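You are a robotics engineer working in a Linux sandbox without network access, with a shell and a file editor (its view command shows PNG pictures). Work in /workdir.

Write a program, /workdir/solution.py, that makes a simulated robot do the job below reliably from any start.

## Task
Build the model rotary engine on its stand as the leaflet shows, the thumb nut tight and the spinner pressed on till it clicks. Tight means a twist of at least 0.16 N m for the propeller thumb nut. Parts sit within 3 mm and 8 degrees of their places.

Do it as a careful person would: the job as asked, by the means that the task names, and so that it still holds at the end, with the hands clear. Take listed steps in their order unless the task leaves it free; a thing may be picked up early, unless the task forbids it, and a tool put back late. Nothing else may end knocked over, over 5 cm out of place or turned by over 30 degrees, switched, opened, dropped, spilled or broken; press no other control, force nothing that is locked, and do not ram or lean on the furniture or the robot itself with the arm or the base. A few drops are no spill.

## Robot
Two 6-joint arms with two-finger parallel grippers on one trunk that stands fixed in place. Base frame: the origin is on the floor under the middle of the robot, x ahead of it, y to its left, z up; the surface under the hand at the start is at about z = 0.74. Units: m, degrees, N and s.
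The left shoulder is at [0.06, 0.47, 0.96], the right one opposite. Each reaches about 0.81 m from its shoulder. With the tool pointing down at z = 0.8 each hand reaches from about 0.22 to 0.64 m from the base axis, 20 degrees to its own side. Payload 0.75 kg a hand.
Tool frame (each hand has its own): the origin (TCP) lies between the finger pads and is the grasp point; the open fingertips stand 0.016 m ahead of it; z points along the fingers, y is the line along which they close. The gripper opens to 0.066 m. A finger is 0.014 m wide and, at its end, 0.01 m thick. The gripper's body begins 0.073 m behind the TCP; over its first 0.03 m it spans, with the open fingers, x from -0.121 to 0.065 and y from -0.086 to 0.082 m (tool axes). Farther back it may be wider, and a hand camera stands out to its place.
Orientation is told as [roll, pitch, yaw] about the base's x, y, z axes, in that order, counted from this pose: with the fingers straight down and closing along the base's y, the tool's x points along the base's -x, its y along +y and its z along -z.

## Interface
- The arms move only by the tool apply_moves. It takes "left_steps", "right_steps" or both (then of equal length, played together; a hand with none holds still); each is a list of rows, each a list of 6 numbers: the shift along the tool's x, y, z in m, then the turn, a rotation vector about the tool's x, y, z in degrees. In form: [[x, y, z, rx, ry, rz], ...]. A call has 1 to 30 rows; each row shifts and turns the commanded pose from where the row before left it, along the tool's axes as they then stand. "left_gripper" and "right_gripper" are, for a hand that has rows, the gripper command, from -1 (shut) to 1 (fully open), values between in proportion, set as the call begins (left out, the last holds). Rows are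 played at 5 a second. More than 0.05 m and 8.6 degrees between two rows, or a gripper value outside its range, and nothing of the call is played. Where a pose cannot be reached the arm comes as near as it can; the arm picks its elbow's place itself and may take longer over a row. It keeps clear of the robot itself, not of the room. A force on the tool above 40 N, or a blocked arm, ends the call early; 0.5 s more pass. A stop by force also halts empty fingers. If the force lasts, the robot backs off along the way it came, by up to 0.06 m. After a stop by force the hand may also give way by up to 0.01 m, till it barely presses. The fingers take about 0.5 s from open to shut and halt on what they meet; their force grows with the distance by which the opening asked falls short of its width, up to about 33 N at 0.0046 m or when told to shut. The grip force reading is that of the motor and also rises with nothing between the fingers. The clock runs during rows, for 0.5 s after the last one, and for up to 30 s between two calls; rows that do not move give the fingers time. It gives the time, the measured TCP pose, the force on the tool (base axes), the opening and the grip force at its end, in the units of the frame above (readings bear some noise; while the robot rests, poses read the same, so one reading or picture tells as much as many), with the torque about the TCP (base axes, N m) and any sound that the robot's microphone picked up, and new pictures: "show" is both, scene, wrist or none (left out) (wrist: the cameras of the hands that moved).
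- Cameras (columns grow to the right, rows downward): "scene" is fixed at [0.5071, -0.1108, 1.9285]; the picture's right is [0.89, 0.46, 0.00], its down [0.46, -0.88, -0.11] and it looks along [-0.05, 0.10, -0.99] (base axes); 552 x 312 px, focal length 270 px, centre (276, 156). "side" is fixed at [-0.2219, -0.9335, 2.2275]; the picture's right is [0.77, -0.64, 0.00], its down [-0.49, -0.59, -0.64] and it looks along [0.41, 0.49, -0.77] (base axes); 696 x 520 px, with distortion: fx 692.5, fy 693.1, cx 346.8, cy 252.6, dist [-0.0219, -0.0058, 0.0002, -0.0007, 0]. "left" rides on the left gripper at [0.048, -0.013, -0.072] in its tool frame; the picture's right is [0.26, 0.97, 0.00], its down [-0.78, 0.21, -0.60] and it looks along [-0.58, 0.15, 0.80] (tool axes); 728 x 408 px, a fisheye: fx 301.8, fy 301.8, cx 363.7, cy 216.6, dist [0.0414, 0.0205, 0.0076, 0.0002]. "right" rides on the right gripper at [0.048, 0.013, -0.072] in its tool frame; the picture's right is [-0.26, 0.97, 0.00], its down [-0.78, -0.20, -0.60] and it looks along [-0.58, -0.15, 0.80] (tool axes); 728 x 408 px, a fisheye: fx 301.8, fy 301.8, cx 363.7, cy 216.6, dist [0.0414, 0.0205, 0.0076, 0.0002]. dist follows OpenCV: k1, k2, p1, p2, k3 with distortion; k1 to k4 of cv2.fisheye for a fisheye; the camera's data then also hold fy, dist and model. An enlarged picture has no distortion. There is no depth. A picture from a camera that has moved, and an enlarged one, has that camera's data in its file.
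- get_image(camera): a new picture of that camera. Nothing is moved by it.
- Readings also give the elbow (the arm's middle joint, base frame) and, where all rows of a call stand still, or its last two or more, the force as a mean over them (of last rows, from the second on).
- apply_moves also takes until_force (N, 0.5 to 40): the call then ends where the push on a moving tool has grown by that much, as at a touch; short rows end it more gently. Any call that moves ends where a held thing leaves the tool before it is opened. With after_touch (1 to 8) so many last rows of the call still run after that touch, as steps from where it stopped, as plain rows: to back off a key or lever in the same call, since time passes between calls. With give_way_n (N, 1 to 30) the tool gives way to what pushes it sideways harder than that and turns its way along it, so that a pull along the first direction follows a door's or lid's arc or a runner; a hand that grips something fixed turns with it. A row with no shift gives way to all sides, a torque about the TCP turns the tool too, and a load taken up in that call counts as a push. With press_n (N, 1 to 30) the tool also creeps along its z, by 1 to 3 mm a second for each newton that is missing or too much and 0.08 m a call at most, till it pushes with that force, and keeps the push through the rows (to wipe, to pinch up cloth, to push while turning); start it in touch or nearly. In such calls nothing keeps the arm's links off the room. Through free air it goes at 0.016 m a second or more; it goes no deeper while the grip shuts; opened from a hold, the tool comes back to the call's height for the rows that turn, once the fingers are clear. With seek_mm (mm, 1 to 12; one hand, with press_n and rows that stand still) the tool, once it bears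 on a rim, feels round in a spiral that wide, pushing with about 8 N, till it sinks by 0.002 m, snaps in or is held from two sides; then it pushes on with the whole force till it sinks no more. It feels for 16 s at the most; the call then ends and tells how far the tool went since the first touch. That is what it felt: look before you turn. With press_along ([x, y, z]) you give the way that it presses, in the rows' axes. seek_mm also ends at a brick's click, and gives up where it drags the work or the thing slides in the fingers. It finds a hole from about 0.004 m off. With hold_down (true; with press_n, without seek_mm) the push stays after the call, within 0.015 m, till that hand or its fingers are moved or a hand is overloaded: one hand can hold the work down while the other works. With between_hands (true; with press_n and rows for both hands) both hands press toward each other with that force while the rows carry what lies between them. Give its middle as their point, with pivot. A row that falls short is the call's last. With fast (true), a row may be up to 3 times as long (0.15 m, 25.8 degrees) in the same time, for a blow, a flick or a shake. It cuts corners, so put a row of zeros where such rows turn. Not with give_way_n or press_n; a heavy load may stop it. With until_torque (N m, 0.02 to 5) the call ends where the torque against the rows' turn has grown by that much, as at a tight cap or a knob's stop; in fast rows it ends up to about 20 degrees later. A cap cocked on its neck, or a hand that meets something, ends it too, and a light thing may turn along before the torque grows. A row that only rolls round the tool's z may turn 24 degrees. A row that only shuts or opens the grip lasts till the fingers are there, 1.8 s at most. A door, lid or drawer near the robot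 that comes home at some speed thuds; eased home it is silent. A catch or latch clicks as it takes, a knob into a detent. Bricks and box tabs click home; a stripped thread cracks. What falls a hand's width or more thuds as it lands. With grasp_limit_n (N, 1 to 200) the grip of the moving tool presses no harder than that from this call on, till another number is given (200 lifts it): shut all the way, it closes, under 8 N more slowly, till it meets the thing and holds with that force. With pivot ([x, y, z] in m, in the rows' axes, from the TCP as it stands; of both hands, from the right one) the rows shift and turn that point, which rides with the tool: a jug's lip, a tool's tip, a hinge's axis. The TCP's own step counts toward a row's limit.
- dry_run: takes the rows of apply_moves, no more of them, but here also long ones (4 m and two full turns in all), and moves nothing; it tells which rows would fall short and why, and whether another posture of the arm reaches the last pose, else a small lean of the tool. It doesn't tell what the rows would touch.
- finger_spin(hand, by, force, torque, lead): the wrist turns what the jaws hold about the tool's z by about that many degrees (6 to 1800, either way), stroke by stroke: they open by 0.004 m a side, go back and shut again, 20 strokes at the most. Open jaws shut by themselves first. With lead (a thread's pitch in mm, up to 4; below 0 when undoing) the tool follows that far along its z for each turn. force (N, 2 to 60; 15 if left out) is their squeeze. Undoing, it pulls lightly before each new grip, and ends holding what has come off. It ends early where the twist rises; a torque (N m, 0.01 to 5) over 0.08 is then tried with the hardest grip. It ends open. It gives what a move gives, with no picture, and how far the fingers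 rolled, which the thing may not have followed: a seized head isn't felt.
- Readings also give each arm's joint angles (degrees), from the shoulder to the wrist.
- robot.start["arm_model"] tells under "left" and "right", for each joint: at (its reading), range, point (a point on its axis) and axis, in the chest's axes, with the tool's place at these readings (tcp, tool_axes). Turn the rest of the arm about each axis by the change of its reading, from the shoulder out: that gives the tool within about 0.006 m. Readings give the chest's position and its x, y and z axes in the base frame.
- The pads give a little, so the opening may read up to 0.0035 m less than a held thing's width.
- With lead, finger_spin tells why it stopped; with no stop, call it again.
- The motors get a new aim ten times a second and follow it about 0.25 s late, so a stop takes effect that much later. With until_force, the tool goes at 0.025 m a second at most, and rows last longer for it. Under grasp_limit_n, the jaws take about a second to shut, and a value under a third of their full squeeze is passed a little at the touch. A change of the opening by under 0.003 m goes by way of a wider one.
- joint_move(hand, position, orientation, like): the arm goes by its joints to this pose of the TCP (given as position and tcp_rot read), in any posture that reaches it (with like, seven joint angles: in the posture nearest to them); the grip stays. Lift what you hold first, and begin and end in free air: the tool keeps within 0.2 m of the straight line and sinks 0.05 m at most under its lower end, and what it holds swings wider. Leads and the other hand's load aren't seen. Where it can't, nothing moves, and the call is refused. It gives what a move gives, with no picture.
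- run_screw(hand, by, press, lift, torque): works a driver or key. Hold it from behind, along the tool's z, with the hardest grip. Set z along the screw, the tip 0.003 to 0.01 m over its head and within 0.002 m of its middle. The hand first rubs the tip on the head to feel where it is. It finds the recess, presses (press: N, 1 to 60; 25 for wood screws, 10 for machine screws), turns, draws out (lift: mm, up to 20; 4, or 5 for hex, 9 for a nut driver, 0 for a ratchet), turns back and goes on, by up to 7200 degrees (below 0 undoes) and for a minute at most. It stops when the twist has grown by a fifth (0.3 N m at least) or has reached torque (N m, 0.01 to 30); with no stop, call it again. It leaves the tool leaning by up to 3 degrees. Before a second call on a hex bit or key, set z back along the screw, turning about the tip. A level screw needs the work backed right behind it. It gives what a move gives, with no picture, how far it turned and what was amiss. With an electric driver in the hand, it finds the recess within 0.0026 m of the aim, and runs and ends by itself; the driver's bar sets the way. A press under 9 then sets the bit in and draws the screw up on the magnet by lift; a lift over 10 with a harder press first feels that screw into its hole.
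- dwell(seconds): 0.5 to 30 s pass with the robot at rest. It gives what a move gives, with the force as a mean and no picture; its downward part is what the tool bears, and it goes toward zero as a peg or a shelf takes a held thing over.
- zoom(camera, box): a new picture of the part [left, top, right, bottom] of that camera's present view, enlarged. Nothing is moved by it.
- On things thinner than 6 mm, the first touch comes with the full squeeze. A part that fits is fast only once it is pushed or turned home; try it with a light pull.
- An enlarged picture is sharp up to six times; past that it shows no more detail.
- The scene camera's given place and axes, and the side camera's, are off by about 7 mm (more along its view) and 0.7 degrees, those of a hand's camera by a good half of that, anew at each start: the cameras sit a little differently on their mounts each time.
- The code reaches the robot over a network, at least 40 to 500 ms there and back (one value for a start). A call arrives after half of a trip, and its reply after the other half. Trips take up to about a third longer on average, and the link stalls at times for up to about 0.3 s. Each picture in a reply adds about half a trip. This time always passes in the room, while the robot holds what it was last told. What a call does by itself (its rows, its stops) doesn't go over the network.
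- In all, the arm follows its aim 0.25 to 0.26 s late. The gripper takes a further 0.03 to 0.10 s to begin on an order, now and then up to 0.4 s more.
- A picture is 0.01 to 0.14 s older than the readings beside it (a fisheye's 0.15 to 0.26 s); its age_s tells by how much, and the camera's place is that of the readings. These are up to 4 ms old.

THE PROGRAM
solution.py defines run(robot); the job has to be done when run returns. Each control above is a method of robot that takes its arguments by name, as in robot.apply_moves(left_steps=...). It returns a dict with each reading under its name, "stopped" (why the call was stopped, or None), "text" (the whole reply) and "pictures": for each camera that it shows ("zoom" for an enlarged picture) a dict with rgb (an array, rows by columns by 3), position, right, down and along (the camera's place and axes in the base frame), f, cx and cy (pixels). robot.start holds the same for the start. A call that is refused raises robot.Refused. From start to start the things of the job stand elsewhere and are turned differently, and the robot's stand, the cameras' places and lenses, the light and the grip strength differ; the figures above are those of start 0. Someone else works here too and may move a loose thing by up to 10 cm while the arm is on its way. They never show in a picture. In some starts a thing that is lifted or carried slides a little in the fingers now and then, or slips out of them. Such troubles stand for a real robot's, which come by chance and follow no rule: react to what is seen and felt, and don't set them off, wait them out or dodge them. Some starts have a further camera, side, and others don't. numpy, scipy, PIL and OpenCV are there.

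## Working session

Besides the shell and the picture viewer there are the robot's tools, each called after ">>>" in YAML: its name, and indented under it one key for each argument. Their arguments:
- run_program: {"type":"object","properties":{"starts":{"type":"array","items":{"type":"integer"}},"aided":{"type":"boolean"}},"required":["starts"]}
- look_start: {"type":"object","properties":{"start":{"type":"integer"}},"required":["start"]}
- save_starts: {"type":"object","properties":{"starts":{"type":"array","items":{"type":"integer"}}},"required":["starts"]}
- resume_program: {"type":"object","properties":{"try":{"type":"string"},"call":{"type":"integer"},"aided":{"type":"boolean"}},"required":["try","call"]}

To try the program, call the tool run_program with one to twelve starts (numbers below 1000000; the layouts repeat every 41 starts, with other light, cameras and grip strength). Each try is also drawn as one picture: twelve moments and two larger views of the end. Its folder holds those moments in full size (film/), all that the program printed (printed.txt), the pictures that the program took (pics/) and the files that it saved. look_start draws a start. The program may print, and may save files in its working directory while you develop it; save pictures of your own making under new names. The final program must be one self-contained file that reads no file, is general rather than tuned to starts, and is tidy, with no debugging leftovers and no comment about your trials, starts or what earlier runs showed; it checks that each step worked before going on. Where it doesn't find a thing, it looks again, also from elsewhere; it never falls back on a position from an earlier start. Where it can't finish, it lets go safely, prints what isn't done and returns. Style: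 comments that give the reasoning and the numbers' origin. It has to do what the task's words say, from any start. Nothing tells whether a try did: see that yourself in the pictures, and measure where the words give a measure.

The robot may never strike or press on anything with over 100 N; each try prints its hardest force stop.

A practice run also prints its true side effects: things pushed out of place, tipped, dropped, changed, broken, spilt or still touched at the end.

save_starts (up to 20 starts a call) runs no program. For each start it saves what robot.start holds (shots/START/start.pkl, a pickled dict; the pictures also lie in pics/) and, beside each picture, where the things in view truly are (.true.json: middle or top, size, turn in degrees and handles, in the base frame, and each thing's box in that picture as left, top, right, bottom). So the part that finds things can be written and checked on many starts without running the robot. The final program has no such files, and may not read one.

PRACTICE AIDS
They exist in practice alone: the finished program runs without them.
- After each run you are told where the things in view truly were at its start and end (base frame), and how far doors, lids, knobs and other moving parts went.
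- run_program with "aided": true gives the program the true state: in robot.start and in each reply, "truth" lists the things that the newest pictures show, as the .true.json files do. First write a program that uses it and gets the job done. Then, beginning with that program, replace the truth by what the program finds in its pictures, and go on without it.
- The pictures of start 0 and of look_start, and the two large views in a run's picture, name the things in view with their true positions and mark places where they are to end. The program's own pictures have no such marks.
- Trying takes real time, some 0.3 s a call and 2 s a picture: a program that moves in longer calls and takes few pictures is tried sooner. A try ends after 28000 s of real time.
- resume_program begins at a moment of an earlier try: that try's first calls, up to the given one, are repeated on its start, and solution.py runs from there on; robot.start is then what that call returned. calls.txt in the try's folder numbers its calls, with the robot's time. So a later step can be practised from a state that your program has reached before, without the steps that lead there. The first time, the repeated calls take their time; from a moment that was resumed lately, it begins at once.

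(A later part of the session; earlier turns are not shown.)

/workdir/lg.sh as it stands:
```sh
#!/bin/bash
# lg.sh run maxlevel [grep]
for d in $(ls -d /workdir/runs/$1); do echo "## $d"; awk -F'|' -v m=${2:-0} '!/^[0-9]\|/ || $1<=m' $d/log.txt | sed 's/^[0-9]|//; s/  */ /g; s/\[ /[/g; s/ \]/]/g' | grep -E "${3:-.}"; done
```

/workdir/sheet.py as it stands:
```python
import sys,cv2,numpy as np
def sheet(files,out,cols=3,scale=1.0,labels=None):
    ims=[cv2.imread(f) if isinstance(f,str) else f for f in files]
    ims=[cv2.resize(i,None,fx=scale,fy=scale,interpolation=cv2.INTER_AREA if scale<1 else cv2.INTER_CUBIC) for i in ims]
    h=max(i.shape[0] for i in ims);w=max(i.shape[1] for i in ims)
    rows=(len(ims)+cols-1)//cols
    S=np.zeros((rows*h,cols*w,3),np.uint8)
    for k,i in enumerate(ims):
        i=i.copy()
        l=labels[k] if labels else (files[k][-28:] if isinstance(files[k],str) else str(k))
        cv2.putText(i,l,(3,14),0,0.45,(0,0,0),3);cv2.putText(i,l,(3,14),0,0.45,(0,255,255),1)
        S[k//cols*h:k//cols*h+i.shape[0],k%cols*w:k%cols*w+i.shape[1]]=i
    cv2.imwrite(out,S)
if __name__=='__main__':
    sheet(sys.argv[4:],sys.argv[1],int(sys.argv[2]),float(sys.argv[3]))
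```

```bash
cd /workdir; cat src/e_parts.py; sed -n 1,252p src/d_shape.py | grep -nE "^def |^class |    def " ; grep -nE "^def |^class |    def " src/g_find.py src/a_geom.py src/f_survey.py
```

```text
from d_shape import *

# ---------------------------------------------------------------- the kit and the hand
# Sizes are in millimetres, measured on enlarged pictures against the mat's grid.
# A disc's frame lies in the middle of its underside, with x toward one of its holes.

BORE, HOLE, HOLE_CIRCLE = 4.35, 2.32, 14
SHAFT_TOP, THREAD_START, ROD_TOP = 153, 121, 93.5
NINTHS = np.arange(9) * 40 * DEG


def disc(radius, height, holes=False, bevel=0.0, foot=0.5):
    shape = Shape()
    shape.round([0, 0, 0], [0, 0, height - bevel], radius, rims=(foot, 0.5 if bevel else 1), flank=0.7)
    if bevel:
        shape.circle([0, 0, height], radius - bevel, weight=0.7)
    bores(shape, height, holes)
    return shape


def bores(shape, height, holes):
    shape.circle([0, 0, height], BORE, weight=1.5, count=24)
    for angle in NINTHS[::3] if holes else ():
        shape.circle(HOLE_CIRCLE * radial(angle) + Z * height, HOLE, weight=1.5)


def stand_shape():
    shape = Shape()
    shape.round([0, 0, 0], [0, 0, 14], 65, rims=(0.5, 1))
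    shape.round([0, 0, 14], [0, 0, 26], 24, rims=(0.3, 0.7))
    for low, high in ((26, ROD_TOP), (ROD_TOP, THREAD_START), (THREAD_START, SHAFT_TOP - 2)):
        shape.round([0, 0, low], [0, 0, high], 4, rims=(0, 0), flank=1.5)
    shape.round([0, 0, SHAFT_TOP - 2], [0, 0, SHAFT_TOP], 4, 3, rims=(0.5, 1.5), flank=0)
    for foot in HOLE_CIRCLE * radial(NINTHS[::3]):
        shape.round(foot + Z * 26, foot + Z * (ROD_TOP - 2.5), 2, rims=(0, 0), flank=1.5)
        shape.round(foot + Z * (ROD_TOP - 2.5), foot + Z * ROD_TOP, 2, 1, rims=(0, 0.5), flank=0)
    return shape


def ring_shape():
    shape = Shape()
    shape.round([0, 0, 0], [0, 0, 11.4], 25.9, rims=(0.8, 0.5), solid=False)
    shape.circle([0, 0, 12], 25.3, weight=0.5)
    shape.round([0, 0, 0], [0, 0, 12], 16.4, rims=(0.7, 1), flank=0, solid=False)
    for angle in np.arange(0, 360, 30) * DEG:
        piece = np.r_[25.9 * radial(angle + np.arange(3) * 15 * DEG), 17.1 * radial(angle + np.array([0, 30]) * DEG)]
        shape.solid(np.r_[piece, piece + Z * 12])
    return shape


def intake_shape():
    shape = disc(23, 16, holes=True)
    for out in radial(NINTHS):
        shape.round(23 * out + Z * 3.5, 66 * out + Z * 3.5, 2.3, rims=(0, 0), flank=0.3)
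        shape.round(66 * out + Z * 3.5, 72.5 * out + Z * 7, 2.3, rims=(0, 0), flank=0)
        shape.round(73 * out + Z * 7, 74 * out + Z * 13.5, 2.35, rims=(0, 0.6), flank=0)
    return shape


def crankcase_shape():
    """Nine faces, each with a T-slot that is open at the top."""
    shape, half = Shape(), 33 * np.tan(20 * DEG)
    slot = [(33, 4.38), (29, 4.38), (29, 7.2), (24.6, 7.2)]
    for angle in NINTHS:
        R = turn(Z * angle).T
        rim = [(33, half)] + slot + [(x, -y) for x, y in slot[::-1]] + [(33, -half)]
        shape.lines(np.c_[rim, np.full(len(rim), 20)] @ R, spacing=1.0)
        shape.lines(np.array([[33, -half, 0], [33, half, 0]]) @ R, weight=0.3)
        shape.lines(np.array([[33, -4.38, 20], [33, -4.38, 4], [33, 4.38, 4], [33, 4.38, 20]]) @ R, weight=0.5, spacing=1.5)
    corners = 33 / np.cos(20 * DEG) * radial(NINTHS + 20 * DEG)
    shape.solid(np.r_[corners, corners + Z * 20])
    bores(shape, 20, True)
    return shape


def cylinder_shape(barrel=1.0, fins=True):
    """Its frame lies on its axis at the flange's back, with x toward the head and z along the rocker post.

    barrel is the weight of the round edges, which say nothing about how it is rolled.
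    """
    shape = Shape()
    shape.block([0, -6.8, -7.9], [3.5, 6.8, 7.9], 1.2)
    shape.block([3.9, -3.8, -7.8], [8.2, 3.8, 7.8], 0.7)
    shape.block([49.8, -1.5, 6], [53.4, 1.5, 17.7], 1.5)
    shape.round([8.2, 0, 0], [10.4, 0, 0], 9.8, rims=(barrel, barrel), flank=barrel)
    shape.round([10.4, 0, 0], [49.7, 0, 0], 7.8, rims=(0, 0), flank=0.7 * barrel)
    if fins:
        for x in 18 + 2.39 * np.arange(13):
            shape.round([x, 0, 0], [x + 0.85, 0, 0], 10.3, rims=(0.2, 0.2), flank=0.5)
    else:
        shape.round([18, 0, 0], [47.6, 0, 0], 10.2, rims=(0.5 * barrel, 0.3 * barrel), flank=1.5 * barrel)
    shape.round([49.7, 0, 0], [52.7, 0, 0], 9.4, 8.4, rims=(0.4 * barrel, 0.7 * barrel), flank=barrel)
    shape.round([53, 0, 0], [60.5, 0, 0], 1.4, rims=(0, 0), flank=barrel)
    return shape


def cover_shape():
    shape = disc(32.5, 10, holes=True, foot=0.3)
    for out in radial(NINTHS):
        shape.circle(28 * out + Z * 11.2, 1.9, weight=0.25)
    return shape


def push_rod_shape():
    shape = disc(21, 14, holes=True)
    for out in radial(NINTHS):
        shape.round(21 * out + Z * 2, 79.5 * out + Z * 2, 1.1, rims=(0, 0), flank=0.25)
    return shape


def propeller_shape():
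    """The blades lie along x and are twisted: their leading edge is the higher one."""
    shape = disc(17, 14, bevel=0.5)
    sections = [(17, 9.3, 9.0, 3), (28, 8, 8, 4.5), (50, 12.5, 11.7, 5), (78, 15.7, 14.3, 4.5), (104, 14.8, 13.6, 3.5),
                (122, 9.3, 8.5, 2), (130, 3.3, 2.2, 0.5)]
    for R in (np.eye(3), turn(Z * np.pi)):
        leading = np.array([[x, front, 7 + rise] for x, front, _, rise in sections]) @ R
        trailing = np.array([[x, -back, 7 - rise] for x, _, back, rise in sections]) @ R
        shape.lines(np.r_[leading, trailing[::-1]], weight=0.3, spacing=3)
        for i in range(len(sections) - 1):
            corners = np.r_[leading[i:i + 2], trailing[i:i + 2]]
            shape.solid(np.r_[corners - Z * 1.5, corners + Z * 0.1])
    return shape


def spinner_shape():
    shape = Shape()
    shape.round([0, 0, 0], [0, 0, 7.5], 11.05)
    angles = np.radians([0, 15, 30, 45, 60, 80])
    for (r0, z0), (r1, z1) in zip(*[np.c_[11.05 * np.cos(a), 7.5 + 15 * np.sin(a)] for a in (angles[:-1], angles[1:])]):
        shape.round([0, 0, z0], [0, 0, z1], r0, r1, rims=(0, 0), flank=0.7)
    return shape


def peg_shape(radius, height):
    shape = Shape()
    shape.round([0, 0, 0], [0, 0, height], radius, rims=(0.5, 0), flank=1)
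    shape.round([0, 0, height], [0, 0, height + 0.5], radius, radius - 0.8, rims=(0, 1), flank=0, solid=False)
    if radius > 5:      # a pedestal carries a pin
        shape.round([0, 0, height], [0, 0, height + 7], 3.4, rims=(0, 0), flank=0.5)
    return shape


class Kind:
    """A kind of thing. It looks the same after a turn by 1/fold of a circle; fold 0 means round.

    radius and height are its hub's, seat the height of its underside in the finished model.
    """

    def __init__(self, name, shape, colour, radius, height, fold=0, seat=None, sketch=None):
        self.name, self.shape, self.sketch, self.colour, self.fold = name, shape, sketch or shape, colour, fold
        self.radius, self.height, self.seat = radius * MM, height * MM, seat and seat * MM
        self.middle = 28 * MM * X if fold == 1 else self.height / 2 * Z
        # The error of a distance judged by apparent size, as a share; of the stand, close views show only the shaft.
        self.blur = 0.15 / {'stand': 4, 'cylinder': 20}.get(name, radius)
        self.cloud = self.sketch.cloud(2.5 * MM if radius < 50 else 3.5 * MM)


STAND = Kind('stand', stand_shape(), 'dark', 65, 14, 3)
RING = Kind('mounting ring', ring_shape(), 'red', 26, 12, 0, 26)
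INTAKE = Kind('intake pipe ring', intake_shape(), 'copper', 23, 16, 3, 38)
CRANKCASE = Kind('crankcase', crankcase_shape(), 'steel', 33, 20, 3, 54)
CYLINDER = Kind('cylinder', cylinder_shape(), 'dark', 10.5, 10.5, 1, sketch=cylinder_shape(fins=False))
CYLINDER_ENDS = cylinder_shape(0, fins=False)
COVER = Kind('crankcase cover', cover_shape(), 'steel', 32.5, 10, 3, 74)
PUSH_RODS = Kind('push rod ring', push_rod_shape(), 'steel', 21, 14, 3, 84)
BOSS = Kind('propeller boss', disc(18.9, 10, bevel=0.5, foot=0.8), 'dark', 19, 10, 0, 98)
PROPELLER = Kind('propeller', propeller_shape(), 'wood', 17, 14, 2, 108)
WASHER = Kind('washer', disc(18, 4, bevel=0.5, foot=0.3), 'steel', 18, 4, 0, 122)
NUT = Kind('thumb nut', disc(15.1, 11), 'brass', 15, 11, 0, 126)
SPINNER = Kind('spinner', spinner_shape(), 'steel', 11, 7.5, 0, 140)
PEG = Kind('peg', peg_shape(3.5, 8), 'pine', 3.5, 8)
PEDESTAL = Kind('pedestal', peg_shape(9, 9), 'pine', 9, 9)

TIP = np.array([3.3, 0, 16.3]) * MM       # the middle of the fingertips' edge in the tool's frame
TIP_WIDTH = 10.4 * MM


def finger_shape():
    """The finger on the +y side, when shut: a wedge that widens and thickens toward its root."""
    shape = Shape()
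    inner = [[5.2, 0, 0], [17.8, 3.5, -35.6], [29, 7, -78]]
    outer = [[4.7, 2.4, 0], [13, 17, -35.6], [29, 27, -78]]
    for i in (0, 1):
        side = np.array(inner[i:i + 2] + outer[i:i + 2])
        shape.solid(np.r_[side, side * [-1, 1, 1]] + TIP / MM)
    return shape


def body_shape(side):
    """The rest of the hand: the rail, the motor housing, the fisheye camera and the dummy camera opposite it."""
    shape, y = Shape(), -13 if side == 'left' else 13
    shape.solid([[x * w, s * 78, z] for x in (-1, 1) for s in (-1, 1) for w, z in ((24, -72), (35, -102))])
    for low, high in (([-30, -50, -76], [30, 50, -60]), ([-38, -42, -230], [38, 42, -100]),
                      ([38, y - 14, -103], [65, y + 14, -74]), ([-122, -23, -145], [-61, 23, -94]),
                      ([-70, -23, -135], [-35, 23, -86])):
        shape.block(low, high, 0)
    return shape


FINGER = finger_shape()
BODIES = {side: body_shape(side) for side in ('left', 'right')}


def fingers_shape(opening):
    return Shape().add(FINGER, pose(Y * opening / 2)).add(FINGER, pose(-Y * opening / 2, np.diag([1, -1, 1])))
6:def square_to(axis):
12:class Shape:
18:    def __init__(self):
23:    def _edge(self, points, tangents, weight):
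28:    def circle(self, centre, radius, axis=Z, weight=1.0, count=None):
34:    def lines(self, corners, closed=False, weight=1.0, spacing=1.2):
40:    def solid(self, corners):
46:    def round(self, a, b, radius, radius_b=None, rims=(1.0, 1.0), flank=1.0, solid=True):
61:    def block(self, low, high, weight=1.0):
69:    def add(self, other, T=np.eye(4), edges=True):
83:    def cloud(self, spacing=2.5 * MM):
96:    def distances(self, points, beyond=0.03):
106:    def outline(self, eye):
125:    def hides(self, points, eye, grown=-0.12 * MM):
141:def seen_edges(view, shape, T, cover=None):
156:def edge_pixels(view, T, points, tangents):
164:def edges_near(view, pixels, normals, reach):
183:def edge_terms(view, T, edges, found, width):
199:def fit_shape(view, shape, T, spread, reach=3 * MM, cover=None, prior=None):
223:def shares_shifted(view, shape, T, shifts, cover=None):
238:def share_seen(view, shape, T, width=1 * MM, cover=None):
249:def spread_of(shift, lean, axes=np.eye(3)):
src/g_find.py:15:def likeness(view, rgb, colour):
src/g_find.py:29:def own_fingers(view):
src/g_find.py:36:def cover_of(view, others):
src/g_find.py:44:def shows(view, points):
src/g_find.py:50:def colours_at(view, points):
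src/g_find.py:55:class Thing:
src/g_find.py:58:    def __init__(self, kind, T, spread):
src/g_find.py:63:    def middle(self):
src/g_find.py:67:    def tilt(self):
src/g_find.py:70:    def cloud(self):
src/g_find.py:73:    def measure(self, view, reach=3 * MM, others=(), shape=None, about=None):
src/g_find.py:93:    def slide_to_fit(self, views, others, ways, reach):
src/g_find.py:101:    def seen(self, views, T=None, width=1 * MM, shape=None):
src/g_find.py:105:    def fit(self, views, reach=4 * MM):
src/g_find.py:115:    def colour_match(self, views):
src/g_find.py:123:class Plan:
src/g_find.py:128:    def __init__(self, view, low, high):
src/g_find.py:148:    def mean(self, field, kernel):
src/g_find.py:151:    def colour(self, name):
src/g_find.py:156:    def round_score(self, kind):
src/g_find.py:161:        def circle(at):
src/g_find.py:170:    def cylinder_score(self):
src/g_find.py:184:    def peaks(self, kind, least):
src/g_find.py:194:class Patch:
src/g_find.py:197:    def __init__(self, view, point):
src/g_find.py:208:    def mask(self, solids, T):
src/g_find.py:215:    def score(self, T):
src/g_find.py:221:    def merit(self, T):
src/g_find.py:236:def best_turn(thing, views, angles, axis=Z, width=1.2 * MM):
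src/g_find.py:241:def climb(score, T, moves, sizes):
src/g_find.py:259:def fit_cylinder(views, guesses, exact=False):
src/g_find.py:267:    def outline(T):
src/g_find.py:270:    def slide(way):
src/g_find.py:273:    def swing(axis):
src/g_find.py:276:    def across(T):
src/g_find.py:295:def identify(kind, views, eye, ray, angle, floors):
src/g_find.py:322:def best_views(views, point, radius, count=3):
src/a_geom.py:15:def log(*a, **k): HOOKS.get('log', print)(*a, **k)  #dev
src/a_geom.py:16:def show(*a, **k): HOOKS.get('show', lambda *a, **k: 0)(*a, **k)  #dev
src/a_geom.py:22:def pose(position=(0, 0, 0), axes=None):
src/a_geom.py:31:def turn(vector):
src/a_geom.py:36:def turn_of(R):
src/a_geom.py:41:def spun(vector):
src/a_geom.py:46:def inv(T):
src/a_geom.py:50:def apply(T, points):
src/a_geom.py:54:def shifted(T, by):
src/a_geom.py:59:def gap(A, B):
src/a_geom.py:64:def nudged(T, by):
src/a_geom.py:69:def norm(v):
src/a_geom.py:73:def unit(v):
src/a_geom.py:78:def wrap(angle, period=2 * np.pi):
src/a_geom.py:82:def heading(T):
src/a_geom.py:87:def radial(angle):
src/a_geom.py:91:def camera_pose(picture):
src/a_geom.py:97:def to_pixels(picture, points):
src/f_survey.py:10:def hand_down(position, yaw=0.0, pitch=0.0):
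src/f_survey.py:14:def find_mat(pictures):
src/f_survey.py:29:def wide_view(arm):
```

```bash
cd /workdir; ./lg.sh '026*start48' 0 | cut -c1-220 | sed -n '/checkpoint washer/,$p' | head -90; ls runs/026_start48
```

```text
1088|1432 == checkpoint washer 1088 cpu 243
1098|1445 inspect thumb nut [370.33 -406.77 2.74] z [-0. 0. 1.] merit 0.70
1113|1465 grip [0.24 0.49 -0.06 0.75 -1.88 -0.46] [0.74 0.74] opening 28.7 [-0.88 1.58 3.6]
1156|1519 entry left 0.3 [-0.17 0.12 0.35 -0. -0.07 0.53]
1156|1519 == checkpoint nut 1156 cpu 255
1159|1520 thumb nut [-0.85 -0.77 144.67] 0.41
1159|1520 A 40
1160|1523 first [0.12 -0.42 -0.84 -0.3 0.12 0.29] 155.1558707929649
1163|1525 thumb nut [0.57 0.28 125.06] 0.15
1166|1533 stroke 0 op 0.3 lag [0.09 -0.47 -0.65 -0.16 0. 0.33] miss [-1.45 -0.95 -7.55 -0.89 0.74 -0.23] tq [0.12, -0.03, 0.07]
1169|1536 thumb nut [-0.76 -0.25 126.69] 0.15
1172|1544 stroke 1 op 0.0 lag [0.17 -0.16 -1.18 -0.21 0.57 0.1] miss [-0.7 -0.6 -6.86 -0.46 0.54 -0.11] tq [0.14, -0.01, 0.05]
1175|1546 thumb nut [-0.08 0.23 127.88] 0.14
1178|1554 stroke 2 op 0.0 lag [0.15 -0.27 -1.06 -0.29 0.22 0.47] miss [-1.6 -1.04 -7.9 -0.75 0.92 0.11] tq [0.16, 0.0, 0.06]
1181|1556 thumb nut [-0.8 -0.25 124.21] 0.16
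1184|1565 stroke 3 op 0.0 lag [0.22 -0.15 -1.33 -0.39 0.47 0.52] miss [-1.41 -1.59 -8.04 -0.75 0.84 0.07] tq [0.13, -0.03, 0.07]
1188|1574 stroke 4 op 0.2 lag [0.13 -0.54 -0.5 -0.12 -0.14 0.19] miss [-1.03 -0.72 -7.15 -0.93 0.55 -0.25] tq [0.1, -0.03, 0.09]
1192|1582 stroke 5 op 0.0 lag [0.17 -0.08 -1.4 -0.25 0.42 0.12] miss [-1.5 -1.82 -7.81 -0.64 0.91 -0.12] tq [0.1, -0.04, 0.03]
1195|1584 thumb nut [0.13 -0.02 123.88] 0.14
1198|1593 stroke 6 op 0.0 lag [0.14 -0.24 -1.15 -0.19 0.3 0.06] miss [-0.86 -1.2 -7.58 -0.75 0.56 -0.08] tq [0.13, -0.02, 0.05]
1202|1601 stroke 7 op 0.0 lag [0.23 -0.24 -0.89 -0.46 0.1 0.31] miss [-0.04 -1.91 -6.85 -0.54 0.97 -0.06] tq [0.13, 0.01, 0.06]
1206|1610 stroke 8 op 0.0 lag [0.06 -0.3 -0.96 -0.02 0.28 0.13] miss [-0.79 -0.46 -7.01 -0.74 0.41 0.] tq [0.1, -0.01, 0.05]
1209|1612 thumb nut [-0.03 -0.05 123.66] 0.15
1212|1620 stroke 9 op 0.0 lag [0.11 -0.09 -1.36 -0.22 0.42 0.16] miss [-1.07 -1.31 -7.24 -0.67 0.59 -0.05] tq [0.13, -0.01, 0.06]
1216|1628 stroke 10 op 0.0 lag [0.14 -0.24 -1.18 -0.26 0.39 0.24] miss [-0.7 -1.4 -7.83 -0.78 0.63 0.08] tq [0.1, -0.02, 0.06]
1220|1637 stroke 11 op 0.0 lag [0.14 -0.28 -1.02 -0.35 0.24 0.16] miss [-0.77 -1.49 -7.85 -0.64 0.96 0.07] tq [0.12, 0.0, 0.1]
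1223|1640 thumb nut [-0.19 -0.17 123.47] 0.15
1226|1648 stroke 12 op 0.0 lag [0.2 -0.09 -1.36 -0.43 0.51 0.37] miss [-1. -1.62 -7.91 -0.49 1.05 0.17] tq [0.08, 0.02, 0.05]
1230|1657 stroke 13 op 0.0 lag [0.21 -0.24 -0.93 -0.51 0.14 0.52] miss [-0.75 -1.47 -7.05 -0.69 0.99 0.28] tq [0.1, -0.03, 0.06]
1234|1665 stroke 14 op 0.2 lag [0.1 -0.17 -1.19 -0.22 0.24 0.26] miss [-1.97 -0.74 -7.5 -0.7 0.82 0.13] tq [0.09, 0.02, 0.04]
1237|1667 thumb nut [-0.56 0. 123.38] 0.13
1240|1676 stroke 15 op 0.2 lag [0.09 -0.33 -0.83 -0.23 0.1 0.33] miss [-0.91 -0.77 -7.11 -0.61 0.76 -0.09] tq [0.07, -0.04, 0.03]
1244|1684 stroke 16 op 0.1 lag [0.23 -0.21 -1.08 -0.55 0.34 0.69] miss [-1.37 -0.42 -7.44 -0.59 0.93 0.48] tq [0.1, -0.02, 0.05]
1248|1693 stroke 17 op 0.0 lag [0.09 -0.59 -0.43 -0.29 -0.17 0.36] miss [-1.34 -1.12 -7.85 -1. 0.91 -0.04] tq [0.1, 0.02, 0.05]
1251|1695 thumb nut [0.38 -0.04 130.19] 0.14
1254|1703 stroke 18 op 0.0 lag [0.12 -0.16 -1.34 -0.16 0.41 0.14] miss [-1.29 -0.55 -7.62 -0.72 0.46 0.09] tq [0.14, -0.02, 0.08]
1258|1712 stroke 19 op 0.1 lag [0.21 -0.17 -1.25 -0.43 0.45 0.21] miss [-0.92 -0.6 -7.69 -0.46 0.79 0.16] tq [0.14, -0.02, 0.05]
1262|1721 stroke 20 op 0.0 lag [0.12 -0.1 -1.32 -0.21 0.44 0.32] miss [-0.71 -0.78 -6.81 -0.7 0.42 0.21] tq [0.09, 0.0, 0.03]
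1265|1723 thumb nut [-0.42 -0.08 123.93] 0.16
1268|1731 stroke 21 op 0.0 lag [0.19 0.16 -1.91 -0.26 0.86 0.24] miss [-1.06 -1.27 -7.48 -0.55 0.5 0.27] tq [0.14, -0.04, 0.04]
1272|1739 stroke 22 op 0.0 lag [0.13 -0.25 -1.02 -0.3 0.25 0.59] miss [-1.38 -0.17 -7.33 -0.66 0.78 0.49] tq [0.13, -0.01, 0.03]
1276|1748 stroke 23 op 0.1 lag [0.13 -0.41 -0.67 -0.18 0.08 0.39] miss [-0.01 -0.6 -6.98 -0.7 0.66 0.32] tq [0.11, -0.08, 0.1]
1279|1750 thumb nut [0.38 0.12 123.49] 0.15
1282|1759 stroke 24 op 0.0 lag [0.19 -0.36 -0.95 -0.45 0.42 0.42] miss [-0.95 -1.05 -8.45 -0.51 1.03 -0.07] tq [0.12, -0.04, 0.04]
1286|1767 stroke 25 op 0.1 lag [0.06 -0.25 -1.05 -0.07 0.31 0.23] miss [-1.12 -1.34 -7.19 -0.98 0.59 0.19] tq [0.11, -0.04, 0.03]
1290|1776 stroke 26 op 0.2 lag [0.17 -0.06 -1.34 -0.28 0.39 0.53] miss [-0.62 -1.75 -6.94 -0.78 0.66 0.3] tq [0.11, 0.02, 0.05]
1293|1778 thumb nut [-0.46 -0.22 126.04] 0.15
1296|1786 stroke 27 op 0.0 lag [0.3 -0.39 -0.71 -0.5 0.2 0.6] miss [0.03 -0.31 -6.87 -0.5 0.66 0.14] tq [0.11, 0.01, 0.07]
1300|1795 stroke 28 op 0.0 lag [0.12 0.22 -1.97 -0.11 0.9 -0.09] miss [-1.37 -1.11 -7.27 -0.38 0.58 0.07] tq [0.11, -0.02, 0.08]
1304|1803 stroke 29 op 0.1 lag [0.15 -0.42 -0.68 -0.31 0. 0.45] miss [-0.22 -0.84 -7.18 -0.64 0.75 0.04] tq [0.09, 0.01, 0.05]
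1307|1806 thumb nut [0.58 0.03 127.4] 0.16
1310|1814 stroke 30 op 0.3 lag [0.2 -0.39 -0.97 -0.24 0.31 0.4] miss [-0.9 -0.17 -8.25 -0.62 0.65 0.12] tq [0.14, 0.0, 0.04]
1314|1823 stroke 31 op 0.0 lag [0.19 -0.33 -0.96 -0.31 0.29 0.07] miss [-0.42 -0.56 -7.57 -0.46 0.63 -0.21] tq [0.06, -0.01, 0.03]
1318|1831 stroke 32 op 0.0 lag [0.13 -0.15 -1.34 -0.19 0.45 0.32] miss [-1.12 -0.78 -7.75 -0.63 0.64 0.17] tq [0.09, -0.02, 0.03]
1321|1833 thumb nut [0.28 -0.01 127.3] 0.15
1324|1842 stroke 33 op 0.1 lag [0.05 -0.49 -0.55 -0.24 -0.13 0.21] miss [-1.31 0.11 -7.17 -0.62 0.74 -0.11] tq [0.07, -0.01, 0.03]
1328|1850 stroke 34 op 0.0 lag [0.13 0.06 -1.7 -0.22 0.78 0.03] miss [-1.45 -0.45 -7.43 -0.41 0.58 0.14] tq [0.1, 0.01, 0.06]
1332|1859 stroke 35 op 0.0 lag [0.07 -0.07 -1.46 -0.08 0.47 0.09] miss [-0.98 -0.91 -7.3 -0.66 0.44 0.06] tq [0.11, -0.01, 0.07]
1335|1861 thumb nut [0.37 0.1 127.35] 0.15
1338|1869 stroke 36 op 0.1 lag [0.13 -0.57 -0.53 -0.27 0.05 0.58] miss [-0.94 -0.34 -8. -0.85 0.75 0.15] tq [0.08, 0.02, 0.02]
1342|1878 stroke 37 op 0.0 lag [0.15 -0.63 -0.25 -0.38 -0.21 0.54] miss [-0.35 -0.79 -7.21 -0.81 0.83 -0.02] tq [0.09, 0.02, 0.05]
1346|1886 stroke 38 op 0.0 lag [0.05 -0.12 -1.25 -0.15 0.29 0.07] miss [-1.34 -1.72 -7.3 -0.74 0.85 -0.03] tq [0.1, -0.01, 0.05]
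1349|1888 thumb nut [-0.32 -0.36 127.39] 0.16
1352|1897 stroke 39 op 0.1 lag [0.16 -0.06 -1.54 -0.05 0.54 0.04] miss [-0.74 -2.4 -7.98 -0.84 0.64 -0.07] tq [0.13, -0.03, 0.07]
1356|1905 stroke 40 op 0.0 lag [0.16 -0.28 -1.04 -0.3 0.3 0.08] miss [-1.31 -0.3 -7.9 -0.39 0.88 -0.1] tq [0.15, 0.01, 0.05]
1360|1913 stroke 41 op 0.0 lag [0.09 -0.24 -0.96 -0.25 0.07 0.34] miss [-1.43 -0.44 -6.84 -0.71 0.77 0.3] tq [0.11, 0.01, 0.04]
1363|1916 thumb nut [-0.03 0.23 127.33] 0.16
1366|1924 stroke 42 op 0.0 lag [0.09 -0.41 -0.71 -0.22 -0.02 0.26] miss [-1.52 0.24 -7.2 -0.63 0.67 -0.02] tq [0.08, -0.01, 0.02]
1370|1932 stroke 43 op 0.0 lag [0.17 -0.32 -1.08 -0.14 0.36 0.13] miss [-0.19 -1.01 -8.26 -0.51 0.74 -0.02] tq [0.13, 0.01, 0.04]
1374|1941 stroke 44 op 0.0 lag [0.14 -0.33 -0.8 -0.28 0.02 0.36] miss [-0.8 -0.58 -6.88 -0.65 0.74 0.14] tq [0.13, -0.01, 0.04]
1377|1943 thumb nut [0.63 0.06 127.35] 0.14
1380|1952 stroke 45 op 0.0 lag [0.08 -0.36 -0.78 -0.27 0.18 0.39] miss [-1.18 0.56 -6.91 -0.55 0.57 0.15] tq [0.14, -0.02, 0.05]
1384|1960 stroke 46 op 0.0 lag [0.07 -0.57 -0.57 -0.15 -0. 0.15] miss [-1.19 0.54 -7.85 -0.66 0.55 -0.11] tq [0.08, -0.01, 0.04]
1388|1969 stroke 47 op 0.0 lag [0.14 -0.27 -1.06 -0.2 0.3 0.26] miss [-0.79 -0.47 -7.42 -0.64 0.56 0.11] tq [0.13, -0.03, 0.06]
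1391|1971 thumb nut [0.58 0.08 127.32] 0.15
1394|1979 stroke 48 op 0.0 lag [0.16 -0.59 -0.44 -0.37 -0.11 0.61] miss [-0.69 -0.07 -8.27 -0.79 0.76 0.35] tq [0.12, 0.0, 0.04]
1398|1988 stroke 49 op 0.2 lag [0.14 -0.21 -1.3 -0.15 0.52 0.15] miss [-1.1 -0.48 -8.77 -0.5 0.65 0.04] tq [0.14, 0.01, 0.04]
1402|1997 stroke 50 op 0.0 lag [0.12 -0.32 -0.89 -0.18 0.02 0.27] miss [-0.65 -1.19 -7.73 -0.75 0.6 -0.13] tq [0.07, 0.04, 0.02]
1405|1999 thumb nut [-0.17 0.14 130.3] 0.15
1408|2007 stroke 51 op 0.3 lag [0.17 -0.29 -0.98 -0.5 0.29 0.63] miss [-1.7 0.21 -8.53 -0.46 1.08 0.56] tq [0.12, -0.01, 0.04]
1412|2015 stroke 52 op 0.0 lag [0.16 -0.02 -1.38 -0.3 0.42 0.2] miss [-1.59 -0.5 -7.34 -0.49 0.67 0.12] tq [0.1, -0.05, 0.07]
1416|2024 stroke 53 op 0.1 lag [0.16 -0.2 -1.17 -0.24 0.33 0.4] miss [-0.53 -1.28 -7.38 -0.78 0.63 0.25] tq [0.11, 0.01, 0.03]
1419|2026 thumb nut [-0.85 -0.15 123.73] 0.17
1422|2034 stroke 54 op 0.0 lag [0.14 -0.19 -1.09 -0.27 0.11 0.31] miss [-1.64 -2.03 -7.28 -0.96 0.92 0.07] tq [0.11, -0.02, 0.06]
1426|2043 stroke 55 op 0.0 lag [0.23 -0.06 -1.29 -0.39 0.43 0.37] miss [-1.02 -1.91 -6.78 -0.72 0.73 -0.08] tq [0.09, 0.02, 0.04]
1430|2051 stroke 56 op 0.0 lag [0.26 0.1 -1.7 -0.38 0.6 0.49] miss [-1.03 -2.89 -7.39 -0.91 0.77 0.2] tq [0.1, -0.03, 0.05]
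1433|2054 thumb nut [-0.58 -0.12 123.4] 0.15
1436|2062 stroke 57 op 0.0 lag [0.23 -0.09 -1.4 -0.33 0.62 0.16] miss [-0.93 -1.88 -7.89 -0.59 0.94 0.07] tq [0.11, -0.01, 0.1]
1440|2070 stroke 58 op 0.0 lag [0.16 -0.05 -1.54 -0.27 0.6 0.44] miss [-1.43 -2.1 -8.21 -0.78 0.89 0.11] tq [0.11, 0.02, 0.05]
1444|2079 stroke 59 op 0.0 lag [0.18 -0.05 -1.52 -0.35 0.59 0.29] miss [-1.34 -2.05 -7.95 -0.81 0.78 0.08] tq [0.14, -0.03, 0.06]
calls.txt
ck_boss.pkl
ck_cover.pkl
ck_crankcase.pkl
ck_intake.pkl
ck_mounting.pkl
ck_nut.pkl
ck_propeller.pkl
ck_ring.pkl
ck_spin.pkl
ck_survey.pkl
ck_tight.pkl
ck_washer.pkl
film.png
im000.jpg
im001.jpg
im002.jpg
im003.jpg
im004.jpg
im005.jpg
im006.jpg
im007.jpg
im008.jpg
im009.jpg
im010.jpg
im011.jpg
im012.jpg
im013.jpg
im014.jpg
im015.jpg
im016.jpg
im017.jpg
im018.jpg
im019.jpg
im020.jpg
im021.jpg
im022.jpg
im023.jpg
im024.jpg
im025.jpg
im026.jpg
im027.jpg
im028.jpg
im029.jpg
im030.jpg
im031.jpg
im032.jpg
im033.jpg
im034.jpg
im035.jpg
im036.jpg
im037.jpg
im038.jpg
im039.jpg
im040.jpg
im041.jpg
im042.jpg
im043.jpg
im044.jpg
im045.jpg
im046.jpg
im047.jpg
im048.jpg
im049.jpg
im050.jpg
im051.jpg
im052.jpg
im053.jpg
im054.jpg
im055.jpg
im056.jpg
im057.jpg
im058.jpg
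im059.jpg
im060.jpg
im061.jpg
im062.jpg
im063.jpg
im064.jpg
im065.jpg
im066.jpg
im067.jpg
im068.jpg
im069.jpg
im070.jpg
im071.jpg
im072.jpg
im073.jpg
im074.jpg
im075.jpg
im076.jpg
im077.jpg
im078.jpg
im079.jpg
im080.jpg
im081.jpg
im082.jpg
im083.jpg
im084.jpg
im085.jpg
im086.jpg
im087.jpg
im088.jpg
im089.jpg
im090.jpg
im091.jpg
im092.jpg
im093.jpg
im094.jpg
im095.jpg
im096.jpg
im097.jpg
im098.jpg
im099.jpg
im100.jpg
im101.jpg
im102.jpg
im103.jpg
im104.jpg
im105.jpg
im106.jpg
im107.jpg
im108.jpg
im109.jpg
im110.jpg
im111.jpg
im112.jpg
im113.jpg
im114.jpg
im115.jpg
im116.jpg
im117.jpg
im118.jpg
im119.jpg
im120.jpg
im121.jpg
im122.jpg
im123.jpg
im124.jpg
im125.jpg
im126.jpg
im127.jpg
im128.jpg
im129.jpg
im130.jpg
im131.jpg
im132.jpg
im133.jpg
im134.jpg
im135.jpg
im136.jpg
im137.jpg
im138.jpg
im139.jpg
im140.jpg
im141.jpg
im142.jpg
im143.jpg
im144.jpg
im145.jpg
im146.jpg
im147.jpg
im148.jpg
im149.jpg
im150.jpg
im151.jpg
im152.jpg
im153.jpg
im154.jpg
im155.jpg
im156.jpg
im157.jpg
im158.jpg
im159.jpg
im160.jpg
im161.jpg
im162.jpg
im163.jpg
im164.jpg
im165.jpg
im166.jpg
im167.jpg
im168.jpg
im169.jpg
im170.jpg
im171.jpg
im172.jpg
im173.jpg
im174.jpg
im175.jpg
im176.jpg
im177.jpg
im178.jpg
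im179.jpg
im180.jpg
im181.jpg
im182.jpg
im183.jpg
im184.jpg
im185.jpg
im186.jpg
im187.jpg
im188.jpg
im189.jpg
im190.jpg
im191.jpg
im192.jpg
im193.jpg
im194.jpg
im195.jpg
im196.jpg
im197.jpg
im198.jpg
im199.jpg
im200.jpg
im201.jpg
im202.jpg
im203.jpg
im204.jpg
im205.jpg
im206.jpg
im207.jpg
im208.jpg
im209.jpg
im210.jpg
im211.jpg
im212.jpg
im213.jpg
im214.jpg
im215.jpg
im216.jpg
im217.jpg
im218.jpg
im219.jpg
im220.jpg
im221.jpg
im222.jpg
im223.jpg
im224.jpg
im225.jpg
im226.jpg
im227.jpg
im228.jpg
im229.jpg
im230.jpg
im231.jpg
im232.jpg
im233.jpg
im234.jpg
im235.jpg
im236.jpg
im237.jpg
im238.jpg
im239.jpg
im240.jpg
im241.jpg
im242.jpg
im243.jpg
im244.jpg
im245.jpg
im246.jpg
im247.jpg
im248.jpg
im249.jpg
im250.jpg
im251.jpg
im252.jpg
im253.jpg
im254.jpg
im255.jpg
im256.jpg
im257.jpg
im258.jpg
im259.jpg
im260.jpg
im261.jpg
im262.jpg
im263.jpg
im264.jpg
im265.jpg
im266.jpg
im267.jpg
im268.jpg
im269.jpg
im270.jpg
im271.jpg
im272.jpg
im273.jpg
im274.jpg
im275.jpg
im276.jpg
im277.jpg
im278.jpg
im279.jpg
im280.jpg
im281.jpg
im282.jpg
im283.jpg
im284.jpg
im285.jpg
im286.jpg
im287.jpg
im288.jpg
im289.jpg
im290.jpg
im291.jpg
im292.jpg
im293.jpg
im294.jpg
im295.jpg
im296.jpg
im297.jpg
im298.jpg
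im299.jpg
im300.jpg
im301.jpg
im302.jpg
im303.jpg
im304.jpg
im305.jpg
im306.jpg
im307.jpg
im308.jpg
im309.jpg
im310.jpg
im311.jpg
im312.jpg
log.txt
printed.txt
solution.py
views.pkl
```

```bash
cd /workdir; ./lg.sh '026*start48' 2 | cut -c1-170 | sed -n '/checkpoint washer/,/stroke 1 /p' | grep -vE "bearings|sink" | tail -32; ./lg.sh '026*start48' 0 | cut -c1-250 | sed -n '/checkpoint tight/,$p' | head -30; cat pv.py
```

```text
1136|1498 pic 246 relate
1136|1498 over [-0.01 0.15 5.08 0.59 -0.12 -0.33] False
1141|1503 grip [0.01 -0.02 -0.04 -0.2 0.14 -0.01] [0.74 0.74] opening 28.2 [-0.96 1.82 3.65]
1141|1503 slid [-0.94 -0.32 -0.09] 0.61 next 0.40
1141|1503 align left [-0.48 -1.56 -0.39] share 0.58
1141|1503 grip [0.02 0.02 -0. 0.17 -0.12 -0.] [0.64 0.64] opening 28.2 [-0.96 1.8 3.64]
1141|1503 slid [5. -5. 0.] 0.41 next 0.30
1141|1503 model [4.72 -5.19 0.2 0.] [0.26 0.09] [0.19 0.19 0.32 1.]
1141|1503 pic 247 relate
1141|1503 pic 248 relate
1143|1506 over [0.43 0.24 4.59 0.02 -0.15 0.18] False
1149|1510 grip [-0.08 -0.02 0.03 -0.11 0.23 0.02] [0.71 0.71] opening 28.2 [-0.95 1.86 3.62]
1149|1510 slid [-0.94 -0.5 0.55] 0.59 next 0.40
1149|1510 align left [-1.12 -0.33 0.61] share 0.59
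1149|1510 grip [0.02 0.02 0.01 0.2 -0.13 -0.] [0.63 0.64] opening 28.2 [-0.95 1.85 3.6]
1149|1510 slid [5. -5. 0.] 0.42 next 0.33
1149|1510 model [4.93 -4.98 0.08 0.] [0.27 0.04] [0.25 0.2 0.32 1.]
1149|1510 pic 249 relate
1149|1510 pic 250 relate
1152|1515 over [0.2 0.19 4.22 -0.19 0.01 0.55] False
1156|1519 entry left 0.3 [-0.17 0.12 0.35 -0. -0.07 0.53]
1156|1519 == checkpoint nut 1156 cpu 255
1159|1520 thumb nut [-0.85 -0.77 144.67] 0.41
1159|1520 pic 251 h
1159|1520 A 40
1160|1523 first [0.12 -0.42 -0.84 -0.3 0.12 0.29] 155.1558707929649
1163|1525 thumb nut [0.57 0.28 125.06] 0.15
1163|1525 pic 252 h
1166|1533 stroke 0 op 0.3 lag [0.09 -0.47 -0.65 -0.16 0. 0.33] miss [-1.45 -0.95 -7.55 -0.89 0.74 -0.23] tq [0.12, -0.03, 0.07]
1169|1536 thumb nut [-0.76 -0.25 126.69] 0.15
1169|1536 pic 253 h
1172|1544 stroke 1 op 0.0 lag [0.17 -0.16 -1.18 -0.21 0.57 0.1] miss [-0.7 -0.6 -6.86 -0.46 0.54 -0.11] tq [0.14, -0.01, 0.05]
1710|2601 == checkpoint tight 1710 cpu 300
1714|2605 thumb nut [-0.34 -0.06 123.35] 0.23
1725|2622 inspect spinner [346.39 -252.69 0.75] z [-0. -0.01 1.] merit 0.75
1741|2641 grip [-0.33 0.2 -1.04 -1.54 -1.21 0.16] [0.69 0.69] opening 19.8 [-1.88 1.03 4.11]
1780|2690 entry left -0.7 [0.58 -0.35 -0.72 0.18 -0.03 -0.48]
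1782|2691 spinner [0.01 -0.41 144.24] 0.56
1782|2691 == checkpoint spin 1782 cpu 312
1783|2693 press 2 [489.04 -16.81 138.75] [0.6, 0.9, 2.1]
1784|2695 press 4 [485.9 -21.1 117.26] [-1.5, -1.9, 0.7]
1785|2696 press 6 [484.22 -23.24 108.15] [-5.7, -5.0, 12.9]
1786|2697 press 9 [482.88 -25.89 98.7] [-4.3, -4.6, 20.2]
1787|2699 press 12 [483.23 -26.46 97.28] [-5.1, -4.3, 30.4]
1788|2700 press 16 [483.18 -26.97 96.07] [-8.0, -8.4, 36.8]
1789|2701 !! [] stopped in row 2 (right hand): the force on the tool passed its limit at 40 N (the readings are from after the stop); the commanded pose is now the measured one
1789|2701 press 20 [482.49 -27.34 95.54] [-3.4, -4.3, -1.7]
1790|2703 press 25 [470.69 -41.06 43.54] [-3.5, -3.5, 33.6]
1793|2704 spinner [0.05 0.03 149.82] 0.18
1797|2709 spinner [-0.03 -0.11 150.02] 0.18
"""python3 pv.py run cols scale idx... -> v/a.png with overlays (idx may be a tag; suffix r = raw)"""
from dev3 import *
from sheet import sheet
run=sorted(glob.glob('/workdir/runs/'+sys.argv[1]))[-1]; L=pickle.load(open(run+'/views.pkl','rb')); ims=[];lab=[]
for a in sys.argv[4:]:
    raw=a[0].isdigit() and a.endswith('r'); a=a[:-1] if raw else a
    ix=range(int(a.split('-')[0]),int(a.split('-')[-1])+1) if a[0].isdigit() else [i for i,d in enumerate(L) if d['tag']==a]
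    for i in ix:
        d=L[i]; v=View.__new__(View); v.__dict__.update(d); v._slopes={}; v.rgb=cv2.imread(d['file'])[...,::-1].copy()
        im=overlay(v,[] if raw else [(KINDS[n].sketch,inv(v.pose)@T) for n,T in d['things']],own_fingers(v)); k=728/max(im.shape)
        ims.append(cv2.resize(im,None,fx=k,fy=k)); lab.append('%d %s %s'%(i,d['tag'],d.get('side','')[:1]))
sheet(ims,'/workdir/v/a.png',int(sys.argv[2]),float(sys.argv[3]),lab)
```

```bash
cd /workdir; ./lg.sh '026*start48' 0 | cut -c1-170 | sed -n '/checkpoint crankcase/,/checkpoint washer/p' | head -60; python3 pv.py '026*start48' 4 0.5 placed 249 251
```

```text
542|728 == checkpoint crankcase 542 cpu 142
552|741 inspect crankcase cover [443.26 -145.86 0.11] z [-0. -0. 1.] merit 0.90
562|757 TROUBLE the fingers do not get down beside the crankcase cover
578|776 inspect crankcase cover [443.25 -145.6 0.05] z [0. -0. 1.] merit 0.91
597|800 grip [1.44 -0.63 -0.07 -0.08 -0.15 -0.15] [0.86 0.86] opening 62.5 [-6.27 10.77 1.91]
640|857 entry left 0.6 [0.88 -0.47 0.63 0.05 -0.13 -0.48]
645|862 left -2.1
658|874 placed [-0.06 0.12 2.58 0.16 1.91 1.54] [0.11 0.13]
670|896 placed [0.36 0.52 2.11 0.38 -1.62 -1.7] [0.1 0.13]
670|896 == checkpoint cover 670 cpu 164
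680|909 inspect push rod ring [638.54 -330.51 -0.35] z [-0.01 -0. 1.] merit 0.85
703|939 grip [0.09 0.11 0.03 -0.05 0.26 -0.17] [0.83 0.83] opening 42.2 [2.91 1.12 6.39]
704|944 !! [] stopped in row 14 (right hand): the held thing left the tool; the commanded pose is now the measured one
704|944 TROUBLE the push rod ring slipped out of the fingers
718|958 inspect push rod ring [617.43 -211.09 0.01] z [-0. -0. 1.] merit 0.91
739|982 grip [-0.49 0.04 0.19 -0.02 0.23 0.37] [0.84 0.84] opening 41.8 [2.56 0.94 6.42]
782|1035 entry left 0.8 [-0.51 1.07 0.86 1.04 -0.76 -0.51]
785|1039 left -1.9
797|1049 placed [0.51 -0.04 0.32 -0.81 0.1 0.7] [0.1 0.12]
809|1069 placed [0.09 0.39 -0.69 1.69 -0.21 1.22] [0.06 0.07]
809|1069 == checkpoint ring 809 cpu 189
819|1082 inspect propeller boss [420.43 -254.69 -0.01] z [-0. 0. 1.] merit 0.89
835|1103 grip [-0.24 0.26 -0.23 0.24 0.07 -0.04] [0.76 0.76] opening 36.8 [-2.87 1.56 4.28]
876|1155 entry left 0.4 [-0.22 -0.45 0.36 0.41 0.05 -0.78]
880|1160 left -3.8
887|1165 placed [0.23 -0.46 -1.96 0.34 -0.38 -0.04] [0.07 0.08]
899|1184 placed [-0.89 0.57 -0.48 -0.82 0.92 -0.02] [0.1 0.09]
899|1184 == checkpoint boss 899 cpu 205
909|1197 inspect propeller [310.36 -50.9 0.41] z [0. 0. 1.] merit 0.61
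925|1225 grip [0.04 -0.49 -0.8 0.11 -0.16 -0.15] [0.78 0.78] opening 32.3 [-2.39 -1. 3.45]
966|1279 entry left 0.6 [0.19 0.09 0.59 0.9 -0.77 0.08]
969|1283 left -4.1
981|1293 placed [-0.04 -0.08 -2.64 0.72 -0.05 0.23] [0.11 0.14]
993|1312 placed [-0.27 -0.07 -0.91 -0.26 -0.5 -0.15] [0.06 0.14]
993|1312 == checkpoint propeller 993 cpu 228
1003|1326 inspect washer [420.23 -334.9 9.11] z [0. 0. 1.] merit 0.82
1017|1344 grip [-0.06 0.39 0.1 1.7 -1.95 -0.62] [0.7 0.7] opening 34.1 [-1.07 0.89 -0.22]
1063|1402 entry left 1.3 [0.56 -0.15 1.34 0.17 -0.28 -0.51]
1066|1405 left -1.4
1077|1414 placed [-0.09 -0.05 1.8 0.33 -0.67 -0.01] [0.13 0.12]
1088|1432 placed [-0.2 -0.01 0.78 0.83 -0.38 -0.] [0.06 0.09]
1088|1432 == checkpoint washer 1088 cpu 243
```

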